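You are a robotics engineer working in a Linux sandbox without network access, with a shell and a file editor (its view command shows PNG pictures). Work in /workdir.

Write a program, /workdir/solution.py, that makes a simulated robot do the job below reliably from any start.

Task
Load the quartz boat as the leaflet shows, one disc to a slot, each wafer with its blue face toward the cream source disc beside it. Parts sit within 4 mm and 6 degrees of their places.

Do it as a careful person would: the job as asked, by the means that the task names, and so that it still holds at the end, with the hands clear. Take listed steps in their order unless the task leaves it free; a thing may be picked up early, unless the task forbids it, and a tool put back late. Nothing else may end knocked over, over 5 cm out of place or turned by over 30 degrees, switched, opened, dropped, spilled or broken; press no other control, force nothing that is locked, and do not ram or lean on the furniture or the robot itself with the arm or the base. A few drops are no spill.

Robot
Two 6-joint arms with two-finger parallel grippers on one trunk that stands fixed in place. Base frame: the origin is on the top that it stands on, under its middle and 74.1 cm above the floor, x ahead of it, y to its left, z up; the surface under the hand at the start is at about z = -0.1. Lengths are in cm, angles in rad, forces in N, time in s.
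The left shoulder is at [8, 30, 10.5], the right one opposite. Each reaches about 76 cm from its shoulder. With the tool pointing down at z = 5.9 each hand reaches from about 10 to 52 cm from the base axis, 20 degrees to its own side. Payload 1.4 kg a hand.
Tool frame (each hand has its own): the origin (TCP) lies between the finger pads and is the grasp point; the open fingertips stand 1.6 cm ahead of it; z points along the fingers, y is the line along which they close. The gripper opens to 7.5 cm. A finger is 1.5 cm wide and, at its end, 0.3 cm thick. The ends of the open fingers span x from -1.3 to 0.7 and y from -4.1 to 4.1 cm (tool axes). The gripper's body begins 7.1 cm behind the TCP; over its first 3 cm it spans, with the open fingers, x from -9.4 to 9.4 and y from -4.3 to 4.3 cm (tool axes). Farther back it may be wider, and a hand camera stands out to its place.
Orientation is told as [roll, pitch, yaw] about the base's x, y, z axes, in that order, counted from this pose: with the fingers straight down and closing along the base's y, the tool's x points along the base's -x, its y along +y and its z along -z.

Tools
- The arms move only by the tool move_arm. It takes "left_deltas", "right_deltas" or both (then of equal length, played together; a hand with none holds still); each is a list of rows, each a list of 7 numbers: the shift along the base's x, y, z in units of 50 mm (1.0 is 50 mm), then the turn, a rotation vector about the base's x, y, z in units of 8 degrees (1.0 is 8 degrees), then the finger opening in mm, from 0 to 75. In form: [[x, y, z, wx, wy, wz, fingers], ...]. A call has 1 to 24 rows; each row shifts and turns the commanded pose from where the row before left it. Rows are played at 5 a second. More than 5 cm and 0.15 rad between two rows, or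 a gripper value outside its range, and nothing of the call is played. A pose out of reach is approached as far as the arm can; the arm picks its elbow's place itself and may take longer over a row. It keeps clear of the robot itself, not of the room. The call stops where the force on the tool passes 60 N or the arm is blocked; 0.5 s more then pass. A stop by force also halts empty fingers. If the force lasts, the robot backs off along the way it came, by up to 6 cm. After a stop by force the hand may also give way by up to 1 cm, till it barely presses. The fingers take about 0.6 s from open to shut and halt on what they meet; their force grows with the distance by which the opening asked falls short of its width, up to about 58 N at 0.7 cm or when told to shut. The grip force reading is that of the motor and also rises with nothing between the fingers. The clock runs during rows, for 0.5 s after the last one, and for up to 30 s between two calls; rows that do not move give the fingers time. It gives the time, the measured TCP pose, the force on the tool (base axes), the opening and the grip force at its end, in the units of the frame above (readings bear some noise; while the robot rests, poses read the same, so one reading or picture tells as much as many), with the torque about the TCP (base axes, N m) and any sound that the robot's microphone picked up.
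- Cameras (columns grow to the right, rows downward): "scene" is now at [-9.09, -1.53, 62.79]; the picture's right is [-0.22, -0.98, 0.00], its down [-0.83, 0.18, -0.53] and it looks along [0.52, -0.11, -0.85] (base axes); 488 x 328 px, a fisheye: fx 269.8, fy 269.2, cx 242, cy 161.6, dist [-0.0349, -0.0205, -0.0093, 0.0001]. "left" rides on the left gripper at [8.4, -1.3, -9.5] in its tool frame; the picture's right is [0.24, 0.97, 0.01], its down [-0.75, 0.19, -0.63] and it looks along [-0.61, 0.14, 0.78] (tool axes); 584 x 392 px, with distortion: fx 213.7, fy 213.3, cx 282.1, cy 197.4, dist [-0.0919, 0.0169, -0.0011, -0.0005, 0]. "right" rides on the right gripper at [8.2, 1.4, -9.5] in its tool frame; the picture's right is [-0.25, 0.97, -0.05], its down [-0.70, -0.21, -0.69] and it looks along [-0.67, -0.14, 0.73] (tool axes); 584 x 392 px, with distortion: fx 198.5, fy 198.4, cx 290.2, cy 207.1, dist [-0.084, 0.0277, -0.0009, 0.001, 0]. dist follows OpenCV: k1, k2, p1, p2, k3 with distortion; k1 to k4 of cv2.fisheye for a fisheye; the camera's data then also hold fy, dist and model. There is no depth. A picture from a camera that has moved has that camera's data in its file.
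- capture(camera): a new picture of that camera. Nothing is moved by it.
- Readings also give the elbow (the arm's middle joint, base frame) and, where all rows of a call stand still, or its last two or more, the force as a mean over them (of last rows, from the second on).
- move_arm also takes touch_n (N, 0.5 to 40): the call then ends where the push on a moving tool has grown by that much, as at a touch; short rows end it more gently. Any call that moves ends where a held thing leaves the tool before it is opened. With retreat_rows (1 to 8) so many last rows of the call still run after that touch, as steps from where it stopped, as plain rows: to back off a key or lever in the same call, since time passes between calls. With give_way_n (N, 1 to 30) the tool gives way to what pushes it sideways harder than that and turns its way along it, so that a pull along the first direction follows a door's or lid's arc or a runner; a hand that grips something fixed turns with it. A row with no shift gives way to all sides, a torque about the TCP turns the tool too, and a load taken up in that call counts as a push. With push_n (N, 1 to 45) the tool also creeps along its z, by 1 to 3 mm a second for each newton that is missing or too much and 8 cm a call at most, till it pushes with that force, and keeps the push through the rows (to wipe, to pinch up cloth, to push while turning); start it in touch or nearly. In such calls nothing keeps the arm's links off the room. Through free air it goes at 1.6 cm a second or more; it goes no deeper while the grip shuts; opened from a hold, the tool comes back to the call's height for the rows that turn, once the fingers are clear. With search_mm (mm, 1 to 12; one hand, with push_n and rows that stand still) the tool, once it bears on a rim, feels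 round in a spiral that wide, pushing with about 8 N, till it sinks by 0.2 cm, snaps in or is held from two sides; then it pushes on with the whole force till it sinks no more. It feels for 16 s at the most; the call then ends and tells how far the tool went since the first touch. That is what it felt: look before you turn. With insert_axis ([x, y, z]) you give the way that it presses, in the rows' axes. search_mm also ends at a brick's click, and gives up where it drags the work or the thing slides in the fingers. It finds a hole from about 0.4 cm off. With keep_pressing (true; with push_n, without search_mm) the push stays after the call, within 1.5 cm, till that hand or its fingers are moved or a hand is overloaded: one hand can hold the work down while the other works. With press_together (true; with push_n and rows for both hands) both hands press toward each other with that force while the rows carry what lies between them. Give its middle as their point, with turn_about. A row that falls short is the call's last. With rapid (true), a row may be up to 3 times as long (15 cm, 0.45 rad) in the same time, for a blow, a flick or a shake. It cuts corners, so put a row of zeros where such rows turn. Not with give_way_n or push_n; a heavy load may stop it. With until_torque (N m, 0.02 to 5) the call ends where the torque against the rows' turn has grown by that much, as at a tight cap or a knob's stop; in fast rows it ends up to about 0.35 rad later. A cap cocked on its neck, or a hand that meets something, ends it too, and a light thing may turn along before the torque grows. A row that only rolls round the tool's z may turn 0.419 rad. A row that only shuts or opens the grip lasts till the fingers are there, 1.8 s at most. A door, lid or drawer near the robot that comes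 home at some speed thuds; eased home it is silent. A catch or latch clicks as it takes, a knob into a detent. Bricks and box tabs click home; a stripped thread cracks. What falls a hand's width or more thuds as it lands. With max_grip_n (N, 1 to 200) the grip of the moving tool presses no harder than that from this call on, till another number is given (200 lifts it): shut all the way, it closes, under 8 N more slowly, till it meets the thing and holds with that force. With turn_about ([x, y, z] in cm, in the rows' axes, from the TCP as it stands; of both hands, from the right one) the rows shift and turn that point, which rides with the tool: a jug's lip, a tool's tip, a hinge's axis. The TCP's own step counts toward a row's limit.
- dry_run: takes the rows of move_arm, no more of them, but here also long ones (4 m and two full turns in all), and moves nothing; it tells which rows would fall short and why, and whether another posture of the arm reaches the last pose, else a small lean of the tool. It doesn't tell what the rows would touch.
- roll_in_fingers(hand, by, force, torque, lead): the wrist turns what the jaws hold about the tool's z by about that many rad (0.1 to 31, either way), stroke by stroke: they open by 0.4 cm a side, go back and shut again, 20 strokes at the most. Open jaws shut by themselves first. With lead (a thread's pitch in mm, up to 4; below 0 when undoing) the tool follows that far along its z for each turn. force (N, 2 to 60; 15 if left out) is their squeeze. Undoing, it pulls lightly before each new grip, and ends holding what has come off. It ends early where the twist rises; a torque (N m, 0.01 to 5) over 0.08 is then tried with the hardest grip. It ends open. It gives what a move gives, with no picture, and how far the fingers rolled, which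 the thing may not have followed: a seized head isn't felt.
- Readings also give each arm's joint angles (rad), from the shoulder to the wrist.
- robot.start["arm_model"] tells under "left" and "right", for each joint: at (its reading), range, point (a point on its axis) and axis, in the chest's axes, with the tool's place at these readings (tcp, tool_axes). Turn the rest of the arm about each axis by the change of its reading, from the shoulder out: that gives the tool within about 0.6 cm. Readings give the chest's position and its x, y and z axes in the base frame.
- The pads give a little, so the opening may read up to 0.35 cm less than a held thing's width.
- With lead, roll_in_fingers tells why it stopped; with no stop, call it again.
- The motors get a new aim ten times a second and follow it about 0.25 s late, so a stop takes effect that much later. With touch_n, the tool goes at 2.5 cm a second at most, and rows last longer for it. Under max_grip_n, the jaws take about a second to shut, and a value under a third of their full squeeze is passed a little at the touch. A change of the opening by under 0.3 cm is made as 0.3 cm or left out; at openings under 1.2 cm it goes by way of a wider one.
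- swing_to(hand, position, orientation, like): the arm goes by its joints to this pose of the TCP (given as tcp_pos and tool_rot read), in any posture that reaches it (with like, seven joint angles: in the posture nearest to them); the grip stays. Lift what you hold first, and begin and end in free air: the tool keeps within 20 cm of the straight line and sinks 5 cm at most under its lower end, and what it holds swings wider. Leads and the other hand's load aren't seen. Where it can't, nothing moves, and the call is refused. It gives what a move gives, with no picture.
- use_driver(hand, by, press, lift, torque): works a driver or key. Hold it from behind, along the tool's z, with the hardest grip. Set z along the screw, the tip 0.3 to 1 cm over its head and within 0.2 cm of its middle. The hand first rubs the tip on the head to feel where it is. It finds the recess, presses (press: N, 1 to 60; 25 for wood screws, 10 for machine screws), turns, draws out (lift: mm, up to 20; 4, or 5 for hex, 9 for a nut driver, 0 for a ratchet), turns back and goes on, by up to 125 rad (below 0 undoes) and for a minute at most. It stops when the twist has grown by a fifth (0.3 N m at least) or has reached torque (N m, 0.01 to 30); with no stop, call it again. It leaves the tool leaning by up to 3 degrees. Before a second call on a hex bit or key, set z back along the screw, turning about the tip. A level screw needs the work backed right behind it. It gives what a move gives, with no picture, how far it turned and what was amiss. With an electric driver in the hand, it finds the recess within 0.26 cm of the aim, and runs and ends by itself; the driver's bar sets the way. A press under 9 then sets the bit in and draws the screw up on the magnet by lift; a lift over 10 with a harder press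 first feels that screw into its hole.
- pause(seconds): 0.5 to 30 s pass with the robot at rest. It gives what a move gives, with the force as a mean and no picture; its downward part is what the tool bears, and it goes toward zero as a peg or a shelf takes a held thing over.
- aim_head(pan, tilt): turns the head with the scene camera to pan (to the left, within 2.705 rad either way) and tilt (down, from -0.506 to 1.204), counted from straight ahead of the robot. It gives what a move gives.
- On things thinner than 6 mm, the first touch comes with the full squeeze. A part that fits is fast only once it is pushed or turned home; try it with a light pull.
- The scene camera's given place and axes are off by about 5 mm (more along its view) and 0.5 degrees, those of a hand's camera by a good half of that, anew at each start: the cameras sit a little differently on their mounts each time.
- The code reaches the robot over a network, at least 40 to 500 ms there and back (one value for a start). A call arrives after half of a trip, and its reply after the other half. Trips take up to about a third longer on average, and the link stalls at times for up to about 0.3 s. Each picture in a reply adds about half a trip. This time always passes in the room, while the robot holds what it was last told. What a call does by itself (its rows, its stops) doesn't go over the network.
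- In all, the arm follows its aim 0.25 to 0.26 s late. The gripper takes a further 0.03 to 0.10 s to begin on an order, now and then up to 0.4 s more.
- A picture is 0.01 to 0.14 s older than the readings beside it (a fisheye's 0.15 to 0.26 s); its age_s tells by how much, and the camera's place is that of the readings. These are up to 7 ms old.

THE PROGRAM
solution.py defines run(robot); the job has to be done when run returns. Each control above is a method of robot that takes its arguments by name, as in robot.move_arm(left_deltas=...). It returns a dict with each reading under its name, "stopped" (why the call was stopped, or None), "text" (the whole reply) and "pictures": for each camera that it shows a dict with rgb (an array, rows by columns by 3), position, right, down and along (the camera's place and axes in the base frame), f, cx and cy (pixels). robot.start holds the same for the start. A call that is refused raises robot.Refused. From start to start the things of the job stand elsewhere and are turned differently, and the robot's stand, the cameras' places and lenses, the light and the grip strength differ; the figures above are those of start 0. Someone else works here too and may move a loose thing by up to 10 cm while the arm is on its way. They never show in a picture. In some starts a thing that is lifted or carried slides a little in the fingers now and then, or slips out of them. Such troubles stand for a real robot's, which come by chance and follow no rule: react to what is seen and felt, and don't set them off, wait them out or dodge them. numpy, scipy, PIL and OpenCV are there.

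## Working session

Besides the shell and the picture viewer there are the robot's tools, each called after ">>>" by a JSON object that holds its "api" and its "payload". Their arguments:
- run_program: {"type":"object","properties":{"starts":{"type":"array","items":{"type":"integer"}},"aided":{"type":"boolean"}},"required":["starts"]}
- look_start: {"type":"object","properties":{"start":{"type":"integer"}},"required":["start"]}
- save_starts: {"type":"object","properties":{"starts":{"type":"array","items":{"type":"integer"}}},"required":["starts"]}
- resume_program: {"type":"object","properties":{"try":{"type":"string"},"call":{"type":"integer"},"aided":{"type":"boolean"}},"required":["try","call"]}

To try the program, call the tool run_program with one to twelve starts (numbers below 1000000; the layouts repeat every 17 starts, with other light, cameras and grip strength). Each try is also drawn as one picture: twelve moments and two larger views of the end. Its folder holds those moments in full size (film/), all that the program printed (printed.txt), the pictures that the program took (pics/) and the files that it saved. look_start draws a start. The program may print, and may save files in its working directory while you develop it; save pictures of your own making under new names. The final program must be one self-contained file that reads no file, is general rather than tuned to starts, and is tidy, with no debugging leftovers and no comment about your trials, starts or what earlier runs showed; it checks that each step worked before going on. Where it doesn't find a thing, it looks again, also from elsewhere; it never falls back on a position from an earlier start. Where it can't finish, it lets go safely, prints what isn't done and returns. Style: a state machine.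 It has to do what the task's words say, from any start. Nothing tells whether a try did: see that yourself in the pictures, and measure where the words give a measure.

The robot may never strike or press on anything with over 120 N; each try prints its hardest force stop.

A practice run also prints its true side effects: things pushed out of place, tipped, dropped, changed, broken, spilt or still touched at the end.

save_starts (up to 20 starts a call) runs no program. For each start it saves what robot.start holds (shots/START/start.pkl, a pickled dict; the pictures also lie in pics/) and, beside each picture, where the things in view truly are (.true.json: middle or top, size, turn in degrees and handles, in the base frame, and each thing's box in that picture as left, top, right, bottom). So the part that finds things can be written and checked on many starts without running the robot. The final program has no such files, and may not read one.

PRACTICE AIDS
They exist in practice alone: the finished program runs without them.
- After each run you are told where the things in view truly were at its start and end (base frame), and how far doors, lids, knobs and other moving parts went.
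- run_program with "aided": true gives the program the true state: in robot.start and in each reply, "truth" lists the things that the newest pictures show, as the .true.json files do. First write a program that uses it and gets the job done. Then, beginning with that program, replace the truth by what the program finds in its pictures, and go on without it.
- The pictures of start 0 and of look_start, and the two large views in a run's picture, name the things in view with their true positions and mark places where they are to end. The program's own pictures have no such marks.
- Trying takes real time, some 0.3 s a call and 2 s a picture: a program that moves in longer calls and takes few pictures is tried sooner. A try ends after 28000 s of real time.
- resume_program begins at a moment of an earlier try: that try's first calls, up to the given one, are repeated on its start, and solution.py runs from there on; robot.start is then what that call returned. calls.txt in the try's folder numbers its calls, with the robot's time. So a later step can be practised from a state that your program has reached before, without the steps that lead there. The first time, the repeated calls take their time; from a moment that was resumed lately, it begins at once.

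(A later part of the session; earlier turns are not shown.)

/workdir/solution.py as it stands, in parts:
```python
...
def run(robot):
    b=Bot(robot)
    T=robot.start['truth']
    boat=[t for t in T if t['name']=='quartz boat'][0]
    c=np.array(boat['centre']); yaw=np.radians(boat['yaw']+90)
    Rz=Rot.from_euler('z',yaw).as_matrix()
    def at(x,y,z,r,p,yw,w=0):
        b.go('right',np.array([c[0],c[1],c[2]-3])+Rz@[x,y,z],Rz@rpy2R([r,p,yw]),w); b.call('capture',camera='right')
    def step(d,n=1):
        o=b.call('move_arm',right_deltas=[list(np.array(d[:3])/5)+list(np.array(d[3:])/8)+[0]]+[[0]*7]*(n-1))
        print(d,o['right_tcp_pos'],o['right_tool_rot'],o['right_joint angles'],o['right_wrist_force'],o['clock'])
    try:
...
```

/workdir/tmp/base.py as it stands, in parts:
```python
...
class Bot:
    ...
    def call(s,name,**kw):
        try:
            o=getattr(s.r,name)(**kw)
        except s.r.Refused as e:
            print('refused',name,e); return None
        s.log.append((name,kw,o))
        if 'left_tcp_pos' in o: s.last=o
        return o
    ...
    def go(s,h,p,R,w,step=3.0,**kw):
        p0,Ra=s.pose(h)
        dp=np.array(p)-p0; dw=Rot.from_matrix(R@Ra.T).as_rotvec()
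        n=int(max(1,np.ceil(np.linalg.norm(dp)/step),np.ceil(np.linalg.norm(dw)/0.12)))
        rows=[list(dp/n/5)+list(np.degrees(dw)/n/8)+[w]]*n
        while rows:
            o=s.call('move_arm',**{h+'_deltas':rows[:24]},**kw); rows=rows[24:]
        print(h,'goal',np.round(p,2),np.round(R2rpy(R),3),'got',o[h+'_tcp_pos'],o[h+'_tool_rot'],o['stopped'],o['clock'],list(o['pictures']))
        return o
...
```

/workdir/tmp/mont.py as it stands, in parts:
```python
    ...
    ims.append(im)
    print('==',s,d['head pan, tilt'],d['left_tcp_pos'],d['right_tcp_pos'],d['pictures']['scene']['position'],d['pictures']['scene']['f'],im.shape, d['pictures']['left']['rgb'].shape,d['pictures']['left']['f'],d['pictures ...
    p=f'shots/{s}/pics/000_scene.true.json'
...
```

View /workdir/tmp/a.png

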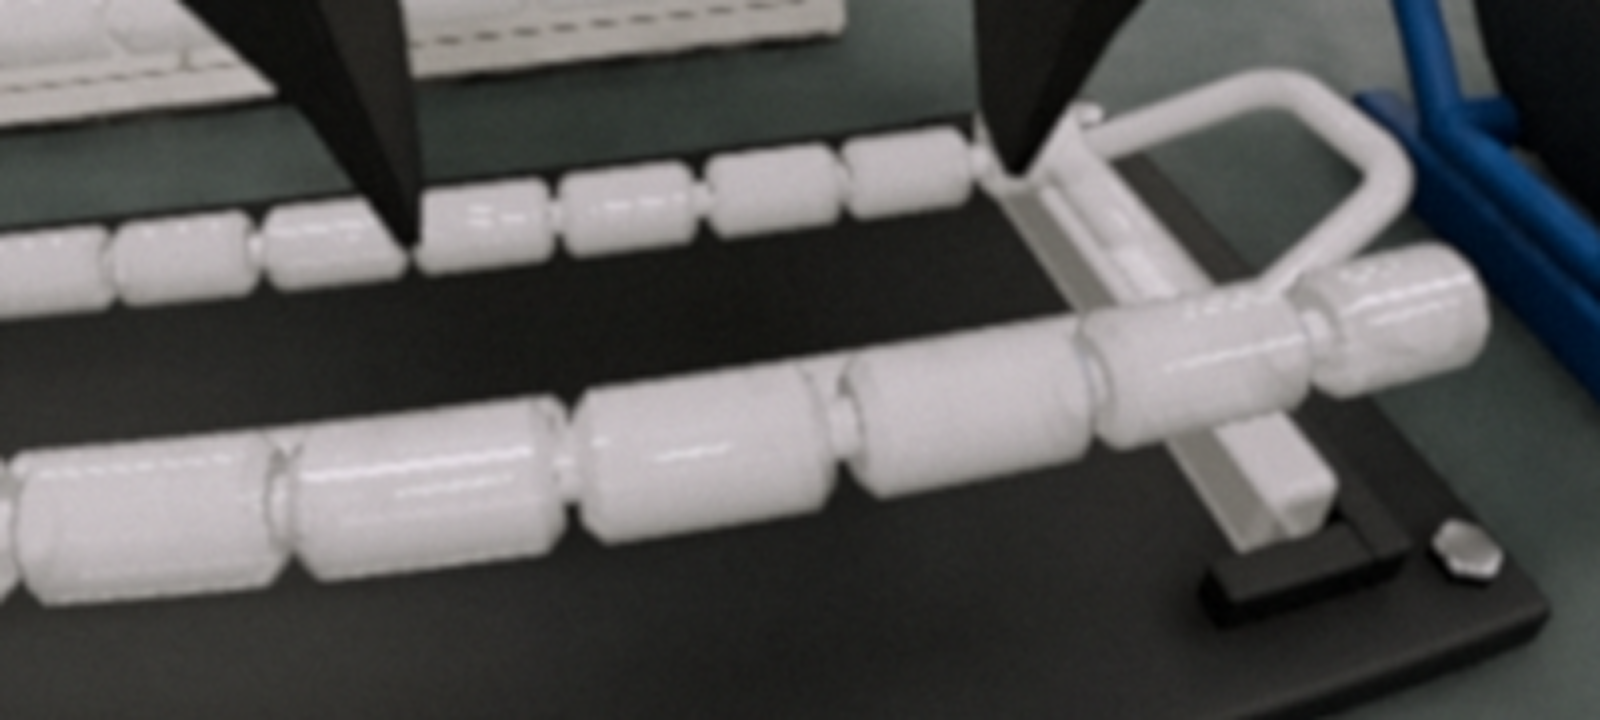

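View /workdir/tmp/b.png

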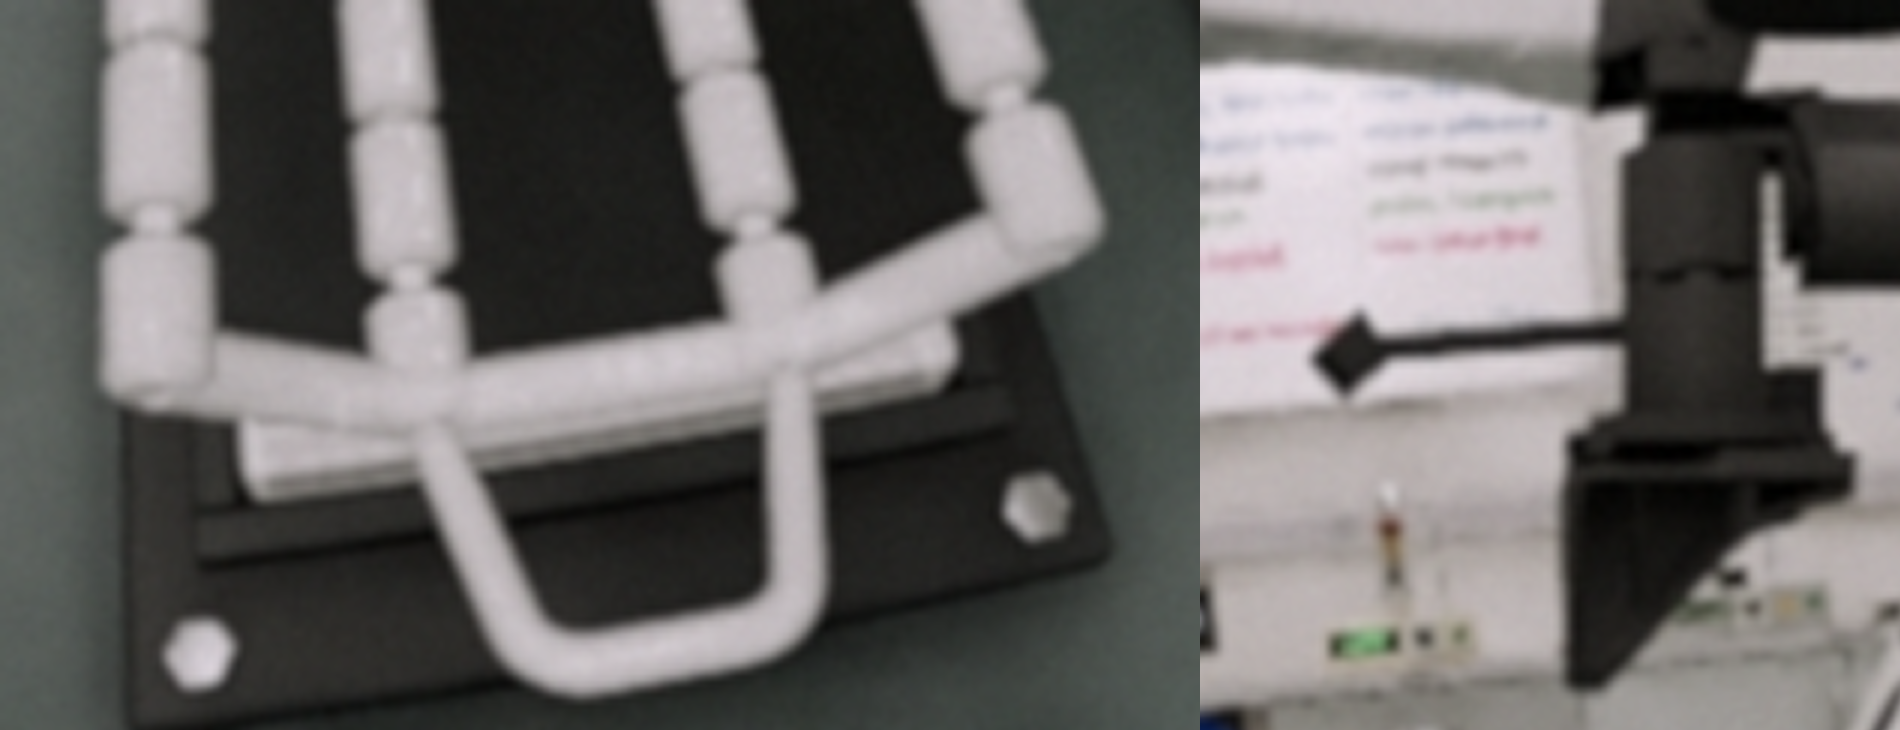

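```bash
cd /workdir; mkdir -p dev; cat > dev/geo.py <<'E'
"""Offline: measure the rack's shape by bundle adjustment over edge points."""
import numpy as np, cv2, pickle, glob
from scipy.spatial.transform import Rotation as Rot
from scipy.optimize import least_squares
R0=np.diag([-1.,1.,-1.])
def rpy2R(r): return Rot.from_euler('xyz',r).as_matrix()@R0
def mk(R,p):
    T=np.eye(4);T[:3,:3]=R;T[:3,3]=p;return T
def rv(v): return cv2.Rodrigues(np.asarray(v,float))[0]
def ap(T,P): return P@T[:3,:3].T+T[:3,3]
def unit(v): return v/np.linalg.norm(v,axis=-1,keepdims=True)
inv=np.linalg.inv
class View:
    def __init__(s,p):
        s.p=p; s.rgb=p['rgb']; s.T=mk(np.array([p['right'],p['down'],p['along']]).T,p['position'])
        s.g=cv2.GaussianBlur(s.rgb.astype(np.float32).mean(2),(0,0),0.5)
    def proj(s,P):
        p=s.p; d=p['dist']; z=np.maximum(P[...,2],1e-3); x=P[...,0]/z;y=P[...,1]/z; r2=x*x+y*y
        if p['model']=='fisheye':
            r=np.sqrt(r2)+1e-9;t=np.arctan(r);t2=t*t;k=t*(1+t2*(d[0]+t2*(d[1]+t2*(d[2]+t2*d[3]))))/r;u=x*k;v=y*k
        else:
            r2=np.minimum(r2,3.5);k=1+r2*(d[0]+r2*(d[1]+r2*d[4]))
            u=x*k+2*d[2]*x*y+d[3]*(r2+2*x*x);v=y*k+d[2]*(r2+2*y*y)+2*d[3]*x*y
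        return np.stack([u*p['f']+p['cx'],v*p['fy']+p['cy']],-1)
    def samp(s,uv,im=None):
        im=s.g if im is None else im
        sh=uv.shape[:-1]; m=uv.reshape(sh[0],-1,2).astype(np.float32)
        return cv2.remap(im,m[...,0],m[...,1],cv2.INTER_CUBIC,borderMode=cv2.BORDER_REPLICATE).reshape(sh)
G=dict(a1=4.93,h1=1.8,a2=2.22,h2=4.76,r=0.6,xe=12.6,re=0.42)
def cyls(G):
    C=[]
    pts=[(-G['a1'],-G['h1']),(-G['a2'],-G['h2']),(G['a2'],-G['h2']),(G['a1'],-G['h1'])]
    for y,z in pts: C.append(([-12.8,y,z],[12.8,y,z],G['r']))
    for sx in(-1,1):
        for a,b in zip(pts,pts[1:]): C.append(([sx*G['xe'],*a],[sx*G['xe'],*b],G['re']))
    return C
def feats(G,eye):
    C=cyls(G);A=[];D=[];Rr=[];K=[]
    for i,(a,b,r) in enumerate(C):
        a=np.array(a);b=np.array(b);d=unit(b-a)
        if i<4:
            for x in np.arange(-5,5)*2.2+1.1: A.append([x,a[1],a[2]]);D.append(d);Rr.append(r);K.append(0)
            for x in np.arange(-5,6)*2.2: A.append([x,a[1],a[2]]);D.append(d);Rr.append(r-0.09);K.append(1)
        else:
            for t in(0.3,0.5,0.7): A.append(a+(b-a)*t);D.append(d);Rr.append(r);K.append(0)
    A=np.array(A*2);D=np.array(D*2);Rr=np.array(Rr*2);sg=np.repeat([1,-1],len(K));K=np.array(K*2)
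    v=eye-A;v-=D*(v*D).sum(1,keepdims=True);L=np.linalg.norm(v,axis=1);v/=L[:,None]
    c=Rr/L;N=v*c[:,None]+np.cross(D,v)*(sg*np.sqrt(1-c*c))[:,None]
    return A+N*Rr[:,None],N,D,K
def hits(C,eye,Q):
    d=unit(Q-eye);h=np.zeros(len(Q),bool)
    for a,b,r in C:
        a=np.array(a)-eye;e=np.array(b)-eye-a
        ap_=a-d*(d@a)[:,None];ep=e-d*(d@e)[:,None]
        t=np.clip(-(ap_*ep).sum(1)/((ep*ep).sum(1)+1e-9),0,1)
        h|=np.linalg.norm(ap_+ep*t[:,None],axis=1)<r
    return h
def extra(G): return [([sx*12,-4.3,-5.8],[sx*12,4.3,-5.8],0.7) for sx in(-1,1)]
def measure(v,T,G,L):
    eye=inv(T)[:3,3];P,N,D,K=feats(G,eye);C=cyls(G)+extra(G)
    ok=~hits(C,eye,P+N*0.15)&~hits(C,eye,P+N*0.3)
    uv=v.proj(ap(T,P));t=v.proj(ap(T,P+D*0.1))-uv;n=v.proj(ap(T,P+N*0.1))-uv
    ts=np.linalg.norm(t,axis=1)*10;t=unit(t);n=unit(n-t*(n*t).sum(1,keepdims=True))
    ok&=(uv>6).all(1)&(uv<[578,386]).all(1)&(ap(T,P)[:,2]>2)
    out=[]
    s=np.arange(-L,L+.01,.25)
    for i in np.where(ok)[0]:
        if K[i]==0:
            q=uv[i]+s[:,None,None]*n[i]+np.linspace(-.4,.4,5)[None,:,None]*ts[i]*t[i]
            pr=v.samp(q).mean(1);g=-(pr[4:]-pr[:-4]);j=np.argmax(g*np.exp(-.5*(s[2:-2]/L)**2))
            while 0<j<len(g)-1 and max(g[j-1],g[j+1])>g[j]: j+=1 if g[j+1]>g[j-1] else -1
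            if 0<j<len(g)-1 and g[j]>14:
                o=s[j+2]+.25*.5*(g[j-1]-g[j+1])/(g[j-1]-2*g[j]+g[j+1]);out.append((i,uv[i]+o*n[i],n[i]))
        elif L<4:
            xs=np.linspace(-.8,.8,33);q=v.proj(ap(T,P[i]+xs[:,None]*D[i]));pr=v.samp(q[None])[0]
            base=np.interp(xs,[-.7,.7],[pr[:5].mean(),pr[-5:].mean()]);d=base-pr
            if d.max()>25 and abs(base[0]-base[-1])<d.max()*.6 and abs((unit(eye-P[i])*D[i]).sum())<0.6:
                w=np.maximum(d-d.max()*.4,0);x=(w*xs).sum()/w.sum()
                nn=v.proj(ap(T,P[i]+N[i]*.1))-uv[i];m=unit(np.array([-nn[1],nn[0]]))
                out.append((i,v.proj(ap(T,P[i]+x*D[i])),m))
    return np.array([o[0] for o in out]),np.array([o[1] for o in out]),np.array([o[2] for o in out]),K
def search(v,T,G,rng=30):
    eye=inv(T)[:3,3];P,N,D,K=feats(G,eye);C=cyls(G)+extra(G)
    ok=~hits(C,eye,P+N*0.15)&(K==0);P=P[ok];N=N[ok];w=np.where(abs(D[ok,0])<.5,3,1)
    g=cv2.GaussianBlur(v.g,(0,0),1.5);gy,gx=np.gradient(g);m=np.hypot(gx,gy);gx/=m+6;gy/=m+6
    best=(-9,None);f=v.p['f']
    for rz in np.arange(-8,8.1,1):
      for sc in(.92,.96,1,1.04,1.08):
        T1=T.copy();T1[:3,3]*=sc;T1=mk(rv([0,0,np.radians(rz)]),[0,0,0])@T1
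        Pc=ap(T1,P);Qc=ap(T1,P+N*.1)
        a=np.arange(-rng,rng+1,2)/f;W=np.stack(np.meshgrid(a,a,[0]),-1).reshape(-1,3);Rs=Rot.from_rotvec(W).as_matrix()
        uv=v.proj(np.einsum('kij,nj->kni',Rs,Pc));n=unit(v.proj(Qc)-v.proj(Pc))
        ins=(uv>0).all(2)&(uv<[583,391]).all(2)
        s=(-(v.samp(uv,gx)*n[:,0]+v.samp(uv,gy)*n[:,1])*ins)@w/w.sum()
        k=s.argmax()
        if s[k]>best[0]: best=(s[k],mk(Rs[k],[0,0,0])@T1)
    return best[1]
def resid(v,T,G,m,bias=0):
    P=feats(G,inv(T)[:3,3])[0][m[0]]
    return ((v.proj(ap(T,P))-m[1])*m[2]).sum(1)+bias*(m[3][m[0]]==0)
def upd(T,x): return T@mk(rv(x[:3]),x[3:6])
def refine(v,T,G,Ls=(6,6,5,4,3,3,2.5)):
    for L in Ls:
        m=measure(v,T,G,L)
        r=least_squares(lambda x:np.r_[resid(v,upd(T,x),G,m),x*.5],np.zeros(6),loss='cauchy',f_scale=L/5,max_nfev=8);T=upd(T,r.x)
    return T,m,r.fun[:-6]
def draw(v,T,G,m=None,sc=2):
    im=cv2.resize(v.rgb[:,:,::-1],None,fx=sc,fy=sc,interpolation=cv2.INTER_CUBIC)
    P=feats(G,inv(T)[:3,3])[0]
    for u in v.proj(ap(T,P)):
        if np.abs(u).max()<2000: cv2.circle(im,tuple(np.round((u+.5)*sc-.5).astype(int)),1,(0,0,255),-1)
    if m is not None:
        for u in m[1]: cv2.circle(im,tuple(np.round((u+.5)*sc-.5).astype(int)),1,(0,255,0),-1)
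    return im[::-1,::-1]
def load(run):
    log=pickle.load(open(glob.glob(f'runs/{run}*/log.pkl')[0],'rb'));out=[];last=None
    for i,(n,kw,o) in enumerate(log):
        if 'left_tcp_pos' in o: last=o
        if n=='capture': out.append((i,kw['camera'],View(o['pictures'][kw['camera']]),last))
    return log,out
if __name__=='__main__':
    res=[]
    for run,sel in(('003',[7,8,9]),('004',[0,-15,-14,-13,-12,-8,-6,-5,-4,-3,-2])):
        log,V=load(run);b=[t for t in log[0][2]['truth'] if t['name']=='quartz boat'][0];s=b['size'][0]/29.3
        R=rv([0,0,np.radians(b['yaw'])]);Tw=mk(R,np.array(b['centre'])+R@[-1.62*s,0,3.78*s])
        for k in sel:
            i,h,v,last=V[k];T=inv(v.T)@Tw;T[:3,3]/=s
            T1=search(v,T,G);T1,m,r=refine(v,T1,G);res.append((v,T1,m))
            T2=T1.copy();T2[:3,3]*=s;E=inv(Tw)@v.T@T2
            print(run,i,len(r),np.median(abs(r)).round(2),np.degrees(Rot.from_matrix(E[:3,:3]).as_rotvec()).round(2),E[:3,3].round(2))
    pickle.dump([(v.p,T) for v,T,m in res],open('tmp/fits.pkl','wb'))
    ims=[draw(v,T,G,m,1) for v,T,m in res]+[np.zeros((392,584,3),np.uint8)]
    cv2.imwrite('tmp/a.png',np.vstack([np.hstack(ims[i:i+3]) for i in range(0,15,3)]))
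E
time python3 dev/geo.py
```

```text
003 17 157 0.23 [1.92 0.75 0.93] [-0.03  0.38  0.06]
003 19 165 0.22 [1.84 0.94 0.99] [-0.07  0.07  0.12]
003 21 170 0.22 [1.83 1.   0.9 ] [0.03 0.11 0.13]
004 4 102 0.33 [-2.2   0.9   1.77] [ 0.34 -0.5   0.09]
004 157 121 0.22 [-1.43  1.5   1.49] [ 0.51 -0.37  0.3 ]
004 159 95 0.24 [-1.21  1.61  1.53] [ 0.62 -0.29  0.41]
004 161 71 0.35 [-0.75  0.63  1.96] [ 0.47 -0.38  0.03]
004 163 56 0.35 [-0.55  0.17  2.69] [ 0.56 -0.39 -0.25]
004 171 85 0.35 [-0.93  1.34  1.46] [0.03 0.35 0.06]
004 175 118 0.26 [-1.87  1.09  1.58] [ 0.11 -0.02  0.  ]
004 177 94 0.31 [-2.34  1.08  1.35] [-0.17  0.06 -0.11]
004 179 80 0.28 [-0.46  1.    1.71] [ 0.33 -0.19 -0.01]
004 181 73 0.37 [-1.22  0.35  2.08] [ 0.25 -0.76 -0.12]
004 183 90 0.28 [-2.04  0.58  1.71] [ 0.48 -0.38 -0.03]
real	0m16.133s
user	0m16.043s
sys	0m0.838s
```

View /workdir/tmp/a.png

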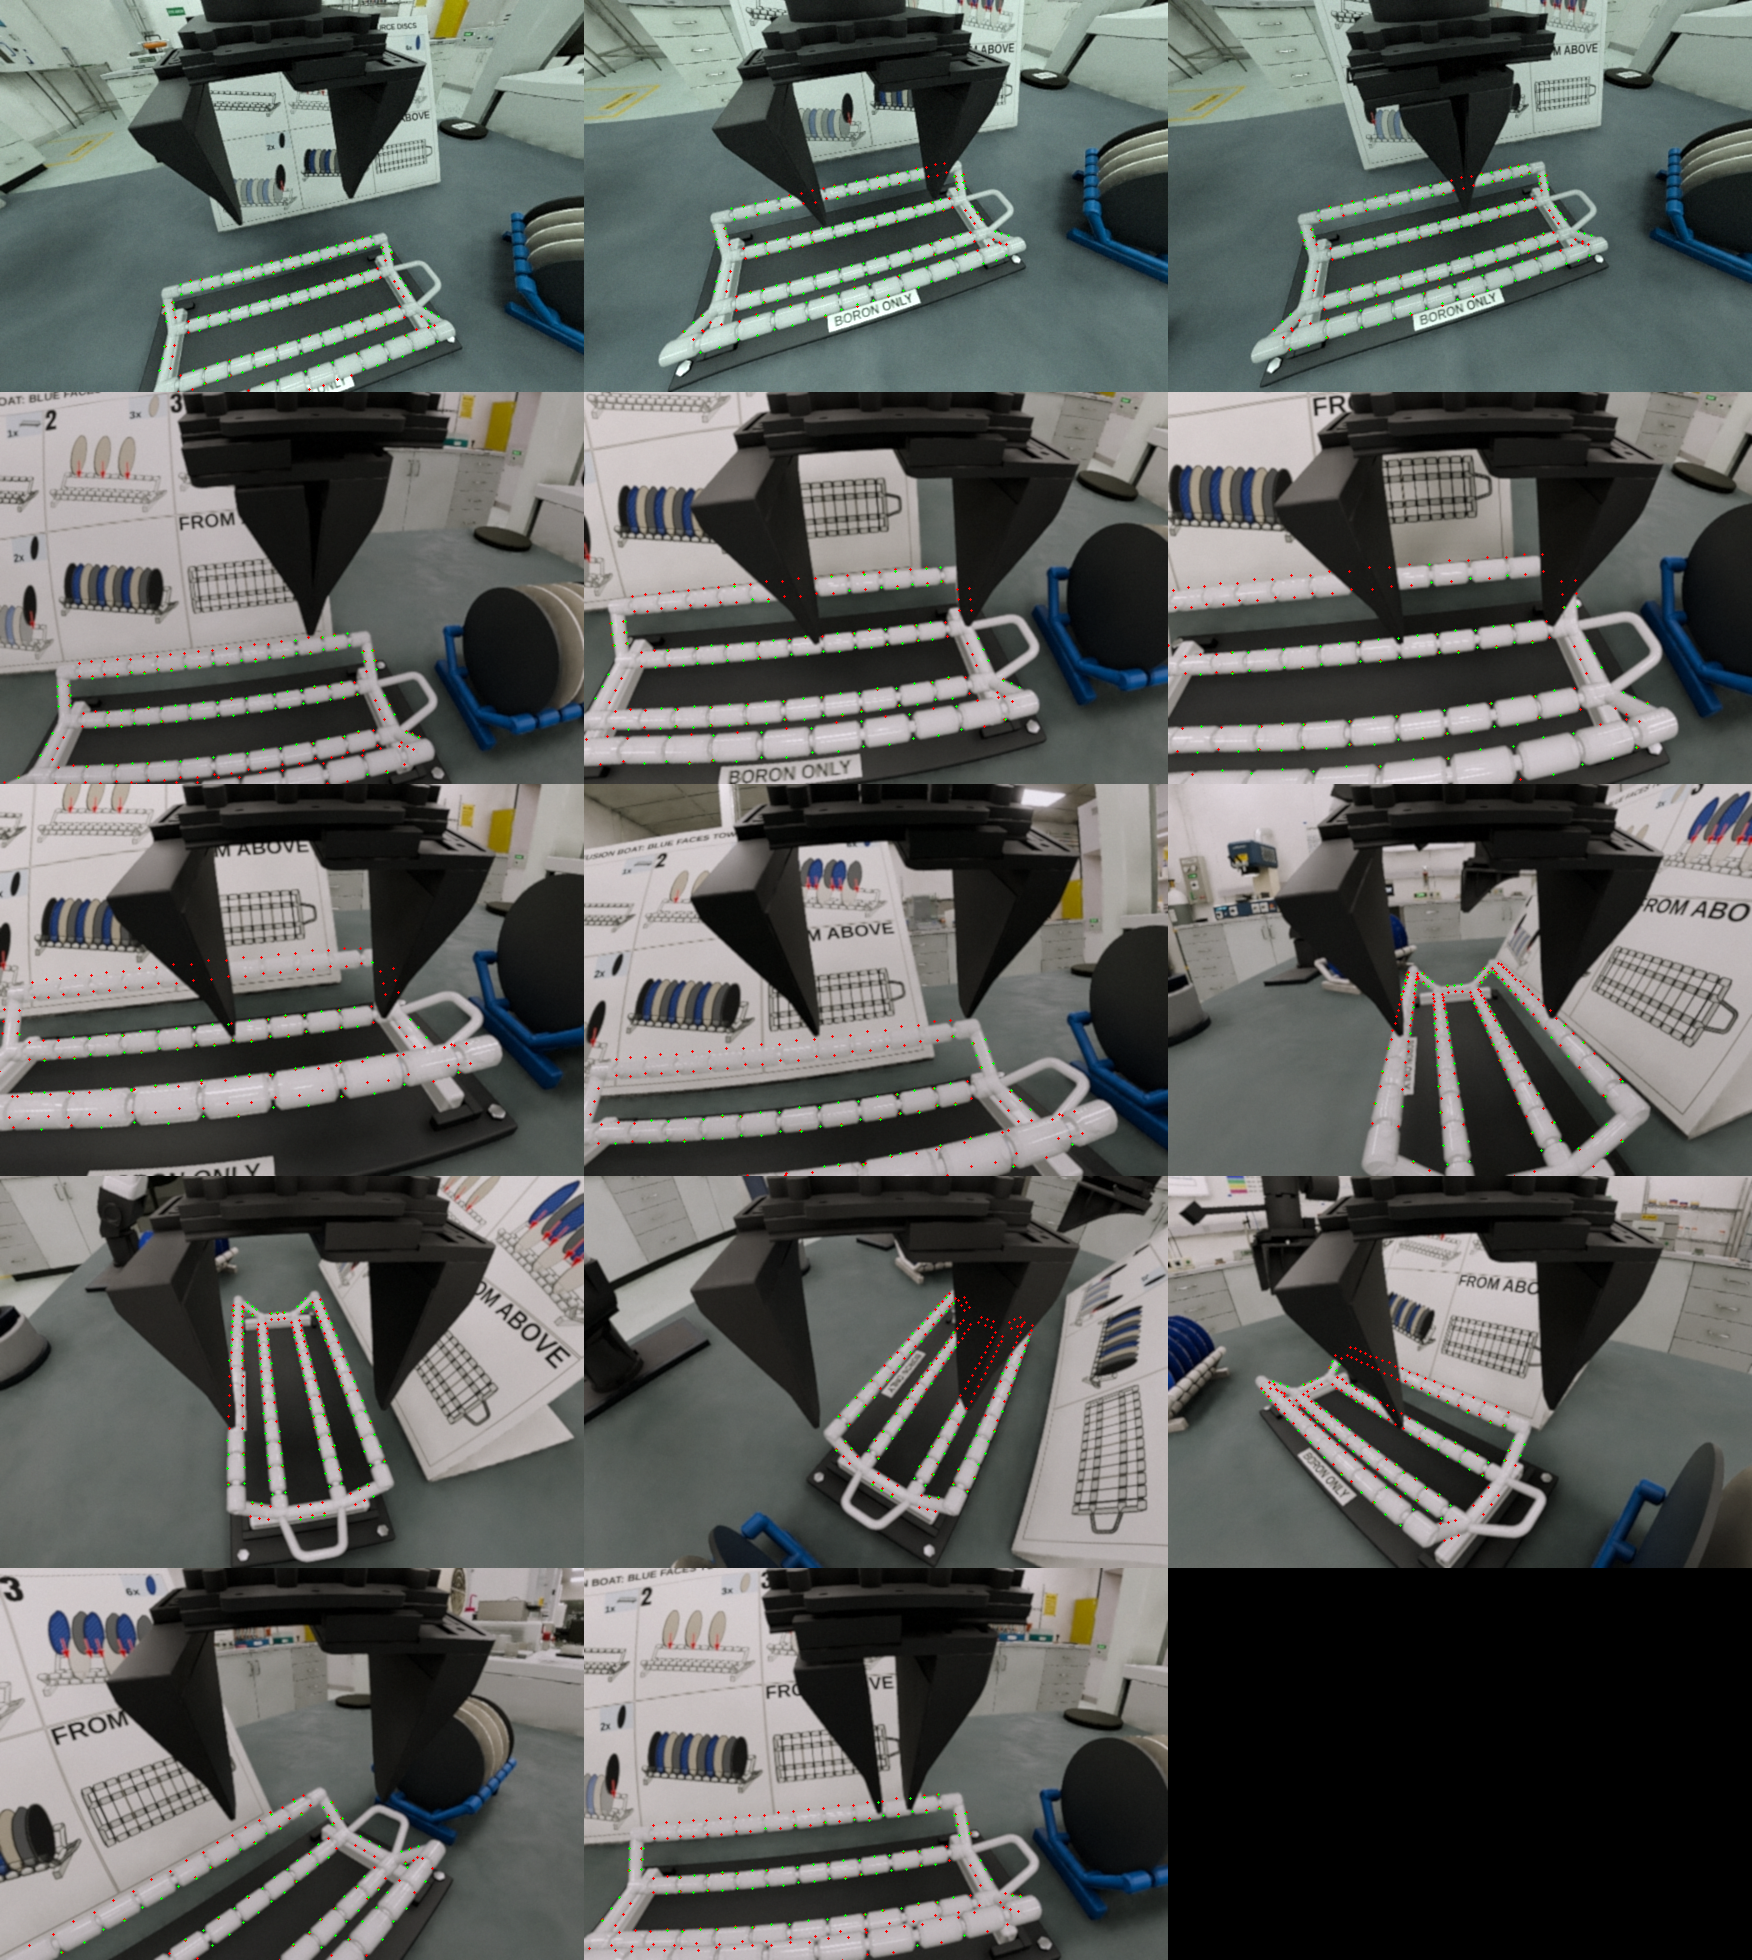

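```bash
cd /workdir; cat > dev/ba.py <<'E'
import sys; sys.path.insert(0,'dev')
from geo import *
F=[(View(p),T) for p,T in pickle.load(open('tmp/fits.pkl','rb'))]
keys=list(G)
for it in range(2):
    M=[measure(v,T,G,2.5) for v,T in F]
    def f(x):
        g={k:G[k]+x[i] for i,k in enumerate(keys)}
        out=[]
        for j,((v,T),m) in enumerate(zip(F,M)):
            out.append(resid(v,upd(T,x[11+6*j:17+6*j]),g,m,x[7+(j>2)])+m[2]@x[9:11]*0)
        return np.concatenate(out+[x*.01])
    r=least_squares(f,np.zeros(11+6*len(F)),loss='cauchy',f_scale=.3,max_nfev=12)
    x=r.x
    for i,k in enumerate(keys): G[k]+=x[i]
    F=[(v,upd(T,x[11+6*j:17+6*j])) for j,(v,T) in enumerate(F)]
    print({k:round(float(v),3) for k,v in G.items()},x[7:11],np.median(abs(r.fun[:-len(x)])))
for (v,T),m in zip(F,M):
    r=resid(v,T,G,m);k=m[3][m[0]];print(r[k==0].mean().round(2),np.median(abs(r[k==0]-r[k==0].mean())).round(2),(k==1).sum(),np.median(abs(r[k==1])).round(2),end=' | ')
pickle.dump([(v.p,T) for v,T in F],open('tmp/fits.pkl','wb'))
log,V=load('004');b=[t for t in log[0][2]['truth'] if t['name']=='quartz boat'][0];s=b['size'][0]/29.3
v,T=F[3];T=T.copy();T[:3,3]*=s;Tw=v.T@T
print()
for i,h,v,last in V[:-15]:
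    T=inv(v.T)@Tw;T[:3,3]/=s
    T,m,r=refine(v,T,G,(4,3,2.5,2));T[:3,3]*=s;E=inv(Tw)@v.T@T
    print(i,np.median(abs(r)).round(2),np.degrees(Rot.from_matrix(E[:3,:3]).as_rotvec()).round(2),(ap(E,np.array([6,0,-2.]))-[6,0,-2]).round(3),last['right_tcp_pos'],last['right_tool_rot'])
E
time python3 dev/ba.py
```

```text
{'a1': 4.918, 'h1': 1.86, 'a2': 2.216, 'h2': 4.624, 'r': 0.597, 'xe': 12.508, 're': 0.426} [-1.01127089e-01  1.13108747e-01  4.38227724e-16 -8.07685113e-16] 0.11033833709822774
{'a1': 4.911, 'h1': 1.85, 'a2': 2.215, 'h2': 4.61, 'r': 0.597, 'xe': 12.5, 're': 0.428} [-1.26270470e-01  1.00467882e-01  4.62853386e-16 -1.33581350e-15] 0.10291663130563013
0.13 0.08 69 0.07 | 0.18 0.09 68 0.11 | 0.18 0.09 72 0.1 | -0.1 0.09 52 0.09 | -0.09 0.09 58 0.12 | -0.05 0.1 48 0.14 | -0.24 0.13 28 0.19 | -0.16 0.18 22 0.12 | 0.01 0.17 6 0.06 | -0.06 0.11 25 0.09 | -0.09 0.12 25 0.15 | -0.12 0.12 20 0.19 | -0.02 0.12 32 0.09 | -0.11 0.1 40 0.11 | 
4 0.09 [-0.08 -0.    0.01] [0.    0.003 0.005] [39.07, -13.5, 11.32] [-0.005, -0.209, 0.095]
34 0.11 [-0.05 -0.   -0.08] [0.07  0.062 0.012] [39.09, -13.51, 11.11] [-0.005, -0.204, 0.099]
37 0.1 [-0.03  0.03  0.03] [ 0.     0.016 -0.011] [39.04, -13.25, 11.11] [-0.005, -0.203, 0.101]
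40 0.08 [-0.08 -0.01  0.01] [0.009 0.031 0.001] [39.07, -13.01, 11.15] [-0.004, -0.203, 0.101]
43 0.09 [-0.03  0.   -0.15] [0.141 0.081 0.002] [39.13, -13.11, 11.16] [-0.004, -0.203, 0.099]
46 0.1 [ 0.01  0.04 -0.2 ] [ 0.175  0.079 -0.001] [39.14, -13.23, 11.1] [-0.005, -0.203, 0.099]
49 0.11 [-0.01  0.07 -0.2 ] [ 0.167  0.063 -0.01 ] [39.12, -13.49, 11.03] [-0.007, -0.199, 0.099]
52 0.1 [-0.    0.08 -0.2 ] [0.154 0.062 0.02 ] [39.15, -13.64, 10.98] [-0.009, -0.197, 0.099]
55 0.11 [-0.04  0.07 -0.21] [0.156 0.067 0.013] [39.09, -13.9, 11.03] [-0.009, -0.197, 0.099]
58 0.11 [-0.06  0.07 -0.24] [0.124 0.024 0.03 ] [39.01, -14.16, 10.97] [-0.011, -0.197, 0.098]
61 0.12 [-0.06  0.09 -0.1 ] [0.057 0.02  0.028] [38.99, -14.08, 10.99] [-0.01, -0.198, 0.1]
64 0.12 [-0.01  0.06 -0.02] [ 0.023 -0.018  0.019] [39.02, -13.97, 11.07] [-0.009, -0.201, 0.1]
67 0.12 [-0.04  0.03  0.01] [-0.    -0.011  0.006] [39.13, -13.75, 11.16] [-0.007, -0.202, 0.1]
94 0.09 [ 0.03  0.06 -0.18] [0.131 0.06  0.019] [39.14, -13.52, 10.98] [0.016, -0.199, 0.094]
97 0.11 [ 0.07  0.06 -0.19] [ 0.131  0.081 -0.001] [39.05, -13.55, 11.06] [0.026, -0.206, 0.091]
100 0.11 [ 0.   -0.02 -0.08] [0.07  0.057 0.008] [39.03, -13.57, 11.21] [0.017, -0.204, 0.092]
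103 0.12 [-0.01 -0.04  0.02] [ 0.028  0.004 -0.017] [39.03, -13.62, 11.2] [0.007, -0.208, 0.098]
106 0.12 [-0.03 -0.07 -0.01] [ 0.043  0.012 -0.008] [39.02, -13.54, 11.09] [-0.012, -0.207, 0.103]
109 0.11 [-0.07 -0.06 -0.  ] [ 0.045 -0.008  0.009] [39.05, -13.56, 11.2] [-0.033, -0.204, 0.107]
112 0.1 [-0.05  0.06 -0.21] [0.173 0.052 0.014] [39.05, -13.5, 11.07] [-0.025, -0.197, 0.101]
115 0.12 [ 0.02  0.05 -0.23] [0.154 0.087 0.004] [38.99, -13.46, 11.02] [-0.007, -0.203, 0.097]
134 0.1 [-0.04 -0.01 -0.16] [ 0.141  0.075 -0.005] [39.09, -13.58, 11.12] [-0.008, -0.209, 0.114]
137 0.11 [ 0.01 -0.   -0.12] [0.117 0.056 0.014] [39.01, -13.52, 11.14] [-0.001, -0.204, 0.127]
140 0.11 [ 0.04 -0.01 -0.15] [ 0.133  0.05  -0.008] [39.03, -13.48, 11.11] [0.0, -0.205, 0.121]
143 0.11 [ 0.02 -0.04 -0.05] [ 0.065  0.039 -0.   ] [39.01, -13.46, 11.09] [-0.005, -0.206, 0.105]
146 0.1 [ 0.02  0.01 -0.16] [ 0.132  0.066 -0.   ] [39.07, -13.54, 11.11] [0.0, -0.208, 0.087]
149 0.1 [-0.04 -0.02 -0.24] [0.166 0.072 0.026] [39.09, -13.42, 11.09] [0.002, -0.206, 0.066]
152 0.1 [-0.05  0.02 -0.16] [ 0.131  0.043 -0.008] [39.04, -13.52, 11.07] [-0.003, -0.206, 0.078]
155 0.12 [-0.02 -0.01 -0.15] [0.121 0.042 0.002] [39.05, -13.58, 11.07] [-0.007, -0.206, 0.093]
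real	0m11.077s
user	0m13.229s
sys	0m0.084s
```

```bash
cd /workdir; cat > dev/reach.py <<'E'
import sys; sys.path.insert(0,'dev')
from geo import *
import json,os
def back(s,u,z):
    v=View(pickle.load(open(f'shots/{s}/start.pkl','rb'))['pictures']['scene'])
    return least_squares(lambda x:v.proj(ap(inv(v.T),np.array([x[0],x[1],z])))-u,[30,0]).x
LAY={}
man={1:{'boat':[(179,119),(232,57)]},3:{'boat':[(191,409-328),(283,417-328)]},9:{'boat':[(127,186),(203,153)]},14:{'boat':[(1187-976,463-328),(1285-976,446-328)]},
     4:{'boat':[(702-488,465-328),(787-488,470-328)],'w':[(634-488,484-328),(662-488,509-328)],'b':[(808-488,483-328),(848-488,477-328)]},7:{'w':[(583-488,932-656),(600-488,963-656)]}}
for s in range(17):
    L={};p=f'shots/{s}/pics/000_scene.true.json';z=-.5;sc=.96
    for t in (json.load(open(p))['things'] if os.path.exists(p) else []):
        if t['name']=='quartz boat': y=np.radians(t['yaw']);L['boat']=(t['centre'][0]-1.55*np.cos(y),t['centre'][1]-1.55*np.sin(y),t['yaw'])
        if t['name']=='transfer cassette': L['w' if t['size'][0]/t['size'][1]>1.25 else 'b']=(*t['centre'][:2],t['yaw']);z=t['foot_top_z'][0];sc=t['size'][1]/11.1
    for k,(a,b) in man.get(s,{}).items():
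        a=back(s,a,3);b=back(s,b,3);L[k]=(*((a+b)/2),np.degrees(np.arctan2(*(b-a)[::-1])))
    L['z']=z;L['s']=sc;LAY[s]=L
pickle.dump(LAY,open('tmp/lay.pkl','wb'))
def ik(side,T):
    x,z,p=T[...,:3,0],T[...,:3,2],T[...,:3,3]
    W=p-16.62*z-4.4*x-[6,30*side,10.5]
    q1=np.arctan2(W[...,1],W[...,0]);e=np.stack([np.cos(q1),np.sin(q1),0*q1],-1);n=np.stack([-np.sin(q1),np.cos(q1),0*q1],-1)
    phi=np.arctan2((z*e).sum(-1),z[...,2])%(2*np.pi);q5=np.arcsin((z*n).sum(-1))
    r=np.hypot(W[...,0],W[...,1])-2-7.4*np.sin(phi);h=W[...,2]-7.4*np.cos(phi)
    c=(r*r+h*h-26.4**2-25.23**2)/(2*26.4*25.23);b=np.arccos(np.clip(c,-1,1))
    q2=np.arctan2(r,h)-np.arctan2(25.23*np.sin(b),26.4+25.23*np.cos(b));q3=b+.24;q4=phi-q2-q3
    x0=e*np.cos(phi)[...,None]-np.array([0,0,1])*np.sin(phi)[...,None]
    q6=np.arctan2((np.cross(x0,x)*z).sum(-1),(x0*x).sum(-1))
    m=np.min([b-.35,2.81-b,q2+1.536,2.06-q2,1.536-abs(q4),1.4-abs(q5),2.06-abs(q6),2.5-abs(q1)],0)
    cam=p+9*x-10.3*z
    m=np.where((np.linalg.norm(cam[...,:2]-[6,30*side],axis=-1)<8)&(cam[...,2]<17)|(cam[...,2]<4)|(np.hypot(W[...,0],W[...,1])<7),-1,m)
    return m
def grasp(rack,k,n,sig,al,z,s):
    R=rv([0,0,np.radians(rack[2])]);c=np.array([rack[0],rack[1],z])+R@[(k-(n-1)/2)*2.2*s,0,0]
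    Rt=R@rv([0,0,np.pi/2*sig])@rv([0,-al,0])@R0
    return mk(Rt,c-Rt[:,2]*4.6)
if __name__=='__main__':
  A=np.arange(-40,76,2)
  for s,L in LAY.items():
    print('==',s,{k:np.round(L[k]).astype(int).tolist() for k in('w','boat','b')})
    for nm,n,ks in(('w',6,(0,5)),('boat',11,(0,3,7,10)),('b',5,(0,4))):
        o=''
        for k in ks:
            o+=f' |{k}'
            for side in(1,-1):
                for sig in(1,-1):
                    m=ik(side,np.array([grasp(L[nm],k,n,sig,np.radians(a),L['z']+L['s']*(6.4+.8*(nm=='boat'))+1.,L['s']) for a in A]))>0.07
                    if m.any(): o+=f" {'L' if side>0 else 'R'}{'' if sig>0 else '*'}[{A[m].min()},{A[m].max()}]"
        print('  ',nm,o)
E
python3 dev/reach.py
```

```text
== 0 {'w': [27, 24, -91], 'boat': [36, -6, -79], 'b': [38, -35, -42]}
   w  |0 L[-12,22] |5 L[-12,68] R[52,68] R*[-40,-34]
   boat  |0 L[2,70] L*[-40,-16] R[10,70] |3 L[10,70] L*[-40,-6] R[6,70] |7 L[34,70] L*[-40,-20] R[2,70] |10 R[0,70]
   b  |0 R[-14,68] R*[-40,-8] |4 R[-6,68] R*[-40,2]
== 1 {'w': [17, 6, -42], 'boat': [36, -20, -62], 'b': [35, -53, -46]}
   w  |0 L[-40,4] L*[-24,56] R[2,66] |5 L[-40,16] L*[-20,62] R[-2,66]
   boat  |0 R[-4,68] |3 R[-6,68] |7 R[-4,68] |10 R[-2,68]
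   b  |0 R[-30,50] R*[-40,28] |4 R[-6,40] R*[-40,10]
== 2 {'w': [41, 37, -138], 'boat': [35, 10, -105], 'b': [29, -18, -122]}
   w  |0 L[2,68] L*[-40,6] |5 L[-12,68] L*[-40,-8]
   boat  |0 L[-2,70] |3 L[-2,70] |7 L[2,70] R[18,70] R*[-40,-8] |10 L[4,70] R[2,70] R*[-40,4]
   b  |0 L[22,68] R[-16,66] R*[-40,8] |4 L[32,68] R[-20,62] R*[-40,-4]
== 3 {'w': [19, 45, -64], 'boat': [31, 21, -75], 'b': [21, -7, -58]}
   w  |0 L[-16,66] L*[-40,-26] |5 L[-16,20]
   boat  |0 L[-12,28] |3 L[-12,68] R[52,68] |7 L[-10,68] L*[-40,-28] R[32,68] |10 L[-6,68] L*[-40,-18] R[18,68]
   b  |0 L[-40,22] L*[-20,56] R[-10,66] |4 L[-40,-8] R[-12,66]
== 4 {'w': [25, 29, -124], 'boat': [38, 2, -90], 'b': [35, -24, -75]}
   w  |0 L[-18,66] L*[-40,-14] |5 L[-16,22]
   boat  |0 L[0,70] R[34,70] |3 L[4,70] R[18,70] |7 L[12,70] R[6,70] |10 L[24,70] R[2,70]
   b  |0 R[-8,66] |4 R[-6,66]
== 5 {'w': [35, 31, -69], 'boat': [36, -3, -93], 'b': [32, -34, -125]}
   w  |0 L[-10,64] |5 L[-8,64] R[54,64]
   boat  |0 L[0,68] R[20,68] R*[-40,-26] |3 L[6,68] R[8,68] |7 L[16,68] R[0,68] |10 L[30,68] R[-4,68]
   b  |0 L[56,64] R[-12,64] |4 R[-12,64]
== 6 {'w': [26, 29, -124], 'boat': [33, -2, -95], 'b': [37, -33, -78]}
   w  |0 L[-18,66] L*[-40,-18] |5 L[-18,20]
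   boat  |0 L[-2,68] R[18,68] R*[-40,-6] |3 L[2,68] R[6,68] R*[-40,-14] |7 L[10,68] R[-4,68] R*[-40,-30] |10 L[24,68] L*[-40,-26] R[-8,68]
   b  |0 R[-8,66] |4 R[-6,66]
== 7 {'w': [13, 54, -117], 'boat': [31, 28, -83], 'b': [41, -6, -107]}
   w  |0 L[-40,28] L*[-30,48] |5 L[-40,20] L*[-32,40]
   boat  |0 L[-8,70] |3 L[-8,42] |7 L[-8,70] R[64,70] |10 L[-8,70] R[42,70] R*[-40,-36]
   b  |0 L[14,68] R[14,68] R*[-40,-18] |4 L[24,68] R[2,68] R*[-40,-34]
== 8 {'w': [22, 20, -117], 'boat': [38, -7, -84], 'b': [40, -32, -90]}
   w  |0 L[-16,20] |5 L[-16,30] L*[-40,-40]
   boat  |0 L[4,68] R[12,68] |3 L[12,68] L*[-40,-32] R[6,68] |7 L[36,68] L*[-40,-18] R[0,68] |10 L[62,68] R[-2,68]
   b  |0 R[-4,66] |4 R[-4,66]
== 9 {'w': [20, 9, -90], 'boat': [32, -16, -106], 'b': [31, -44, -139]}
   w  |0 L[-18,64] L*[-40,-10] R[24,66] R*[-40,-12] |5 L[-16,66] L*[-40,2] R[-6,66] R*[-40,12]
   boat  |0 L[14,70] R[0,70] R*[-40,-12] |3 L[22,70] R[-6,70] R*[-40,-22] |7 L[40,70] R[-10,70] R*[-40,-36] |10 L[58,70] R[-10,70]
   b  |0 R[-8,66] |4 R[-10,66]
== 10 {'w': [41, 51, -67], 'boat': [37, 19, -95], 'b': [30, -11, -88]}
   w  |0 L[6,66] |5 L[4,66]
   boat  |0 L[-4,70] |3 L[-4,70] |7 L[-2,70] R[48,70] R*[-40,-30] |10 L[0,70] R[24,70] R*[-40,-12]
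   b  |0 L[10,66] L*[-40,-4] R[-6,66] R*[-40,-40] |4 L[36,66] L*[-40,-20] R[-10,66]
== 11 {'w': [33, 19, -59], 'boat': [34, -4, -85], 'b': [45, -34, -67]}
   w  |0 L[-16,66] L*[-40,-18] R[40,66] |5 L[-10,66] L*[-40,-2] R[26,66]
   boat  |0 L[-2,68] L*[-40,-36] R[12,68] |3 L[4,68] L*[-40,-22] R[6,68] |7 L[20,68] L*[-40,-8] R[0,68] |10 L[44,68] L*[-40,-26] R[-4,68]
   b  |0 R[0,66] |4 R[4,66]
== 12 {'w': [24, 35, -87], 'boat': [28, 11, -88], 'b': [39, -19, -126]}
   w  |0 L[-14,68] L*[-40,-32] |5 L[-14,22]
   boat  |0 L[-10,70] R[66,70] |3 L[-10,70] L*[-40,-36] R[32,70] R*[-40,-18] |7 L[-6,70] L*[-40,-22] R[10,70] R*[-40,-10] |10 L[0,70] L*[-40,-12] R[0,70] R*[-40,-20]
   b  |0 L[34,68] R[-2,68] R*[-40,-6] |4 L[40,68] R[-10,68] R*[-40,-18]
== 13 {'w': [40, 17, -87], 'boat': [29, -8, -105], 'b': [33, -38, -92]}
   w  |0 L[-2,68] R[64,68] |5 L[2,68] R[34,68]
   boat  |0 L[2,70] R[6,70] R*[-40,2] |3 L[6,70] R[-6,70] R*[-40,4] |7 L[16,70] R[-12,70] R*[-40,-6] |10 L[32,70] R[-14,70] R*[-40,-14]
   b  |0 R[-8,68] |4 R[-8,68]
== 14 {'w': [36, 19, -115], 'boat': [32, -13, -88], 'b': [32, -44, -116]}
   w  |0 L[-4,66] |5 L[-6,66]
   boat  |0 L[4,70] L*[-40,-16] R[0,70] R*[-40,-40] |3 L[16,70] L*[-40,-6] R[-4,70] |7 L[50,70] L*[-40,-32] R[-8,70] |10 R[-8,70]
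   b  |0 R[-6,66] |4 R[-6,66]
== 15 {'w': [28, 19, -100], 'boat': [33, -8, -83], 'b': [40, -38, -87]}
   w  |0 L[-12,30] |5 L[-10,68] R*[-40,-32]
   boat  |0 L[0,70] L*[-40,-16] R[8,70] |3 L[10,70] L*[-40,-6] R[2,70] |7 L[34,70] L*[-40,-20] R[-2,70] |10 R[-4,70]
   b  |0 R[-2,68] |4 R[-2,68]
== 16 {'w': [32, 19, -123], 'boat': [36, -11, -93], 'b': [36, -41, -123]}
   w  |0 L[-10,64] |5 L[-10,64]
   boat  |0 L[8,68] R[6,68] |3 L[16,68] R[0,68] |7 L[38,68] R[-4,68] |10 L[60,68] R[-6,68]
   b  |0 R[-4,64] |4 R[-6,64]
```

```bash
cd /workdir; python3 - <<'E'
import sys; sys.path.insert(0,'dev')
from geo import *
def back(s,u,z):
    v=View(pickle.load(open(f'shots/{s}/start.pkl','rb'))['pictures']['scene'])
    return least_squares(lambda x:v.proj(ap(inv(v.T),np.array([x[0],x[1],z])))-u,[30,0]).x.round(1)
for z in(0,6,10): print(z,back(8,(1213-976,880-656),z),back(8,(1190-976,880-656),z),back(8,(1213-976,860-656),z))
ims=[]
for s in(8,6,2):
    d=pickle.load(open(f'shots/{s}/start.pkl','rb'));v=View(d['pictures']['scene'])
    X,Y=np.meshgrid(np.arange(85,-10,-.25),np.arange(60,-60,-.25),indexing='ij')
    uv=v.proj(ap(inv(v.T),np.stack([X,Y,X*0-.8],-1))).astype(np.float32)
    im=cv2.remap(v.rgb[:,:,::-1],uv[...,0],uv[...,1],cv2.INTER_CUBIC)
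    for x in range(0,85,10): cv2.line(im,(0,(85-x)*4),(12,(85-x)*4),(0,0,255));cv2.putText(im,str(x),(14,(85-x)*4+4),0,.4,(0,0,255))
    ims.append(im)
a=np.hstack(ims)
log,V=load('004')
b=np.hstack([cv2.resize((255*(V[k][2].rgb[::-1,::-1,::-1][y:y+210,x:x+w]/255.)**.5).astype(np.uint8),None,fx=2,fy=2,interpolation=cv2.INTER_CUBIC) for k,x,y,w in((-2,210,50,200),(-10,100,50,400),(-7,0,120,120))])
cv2.imwrite('tmp/a.png',np.vstack([a,b]))
E
```

```text
0 [-1.   0.6] [-0.7  6.1] [4.  0.3]
6 [-1.9  0.5] [-1.7  5.5] [2.6 0.2]
10 [-2.5  0.4] [-2.3  5.1] [1.7 0.2]
```

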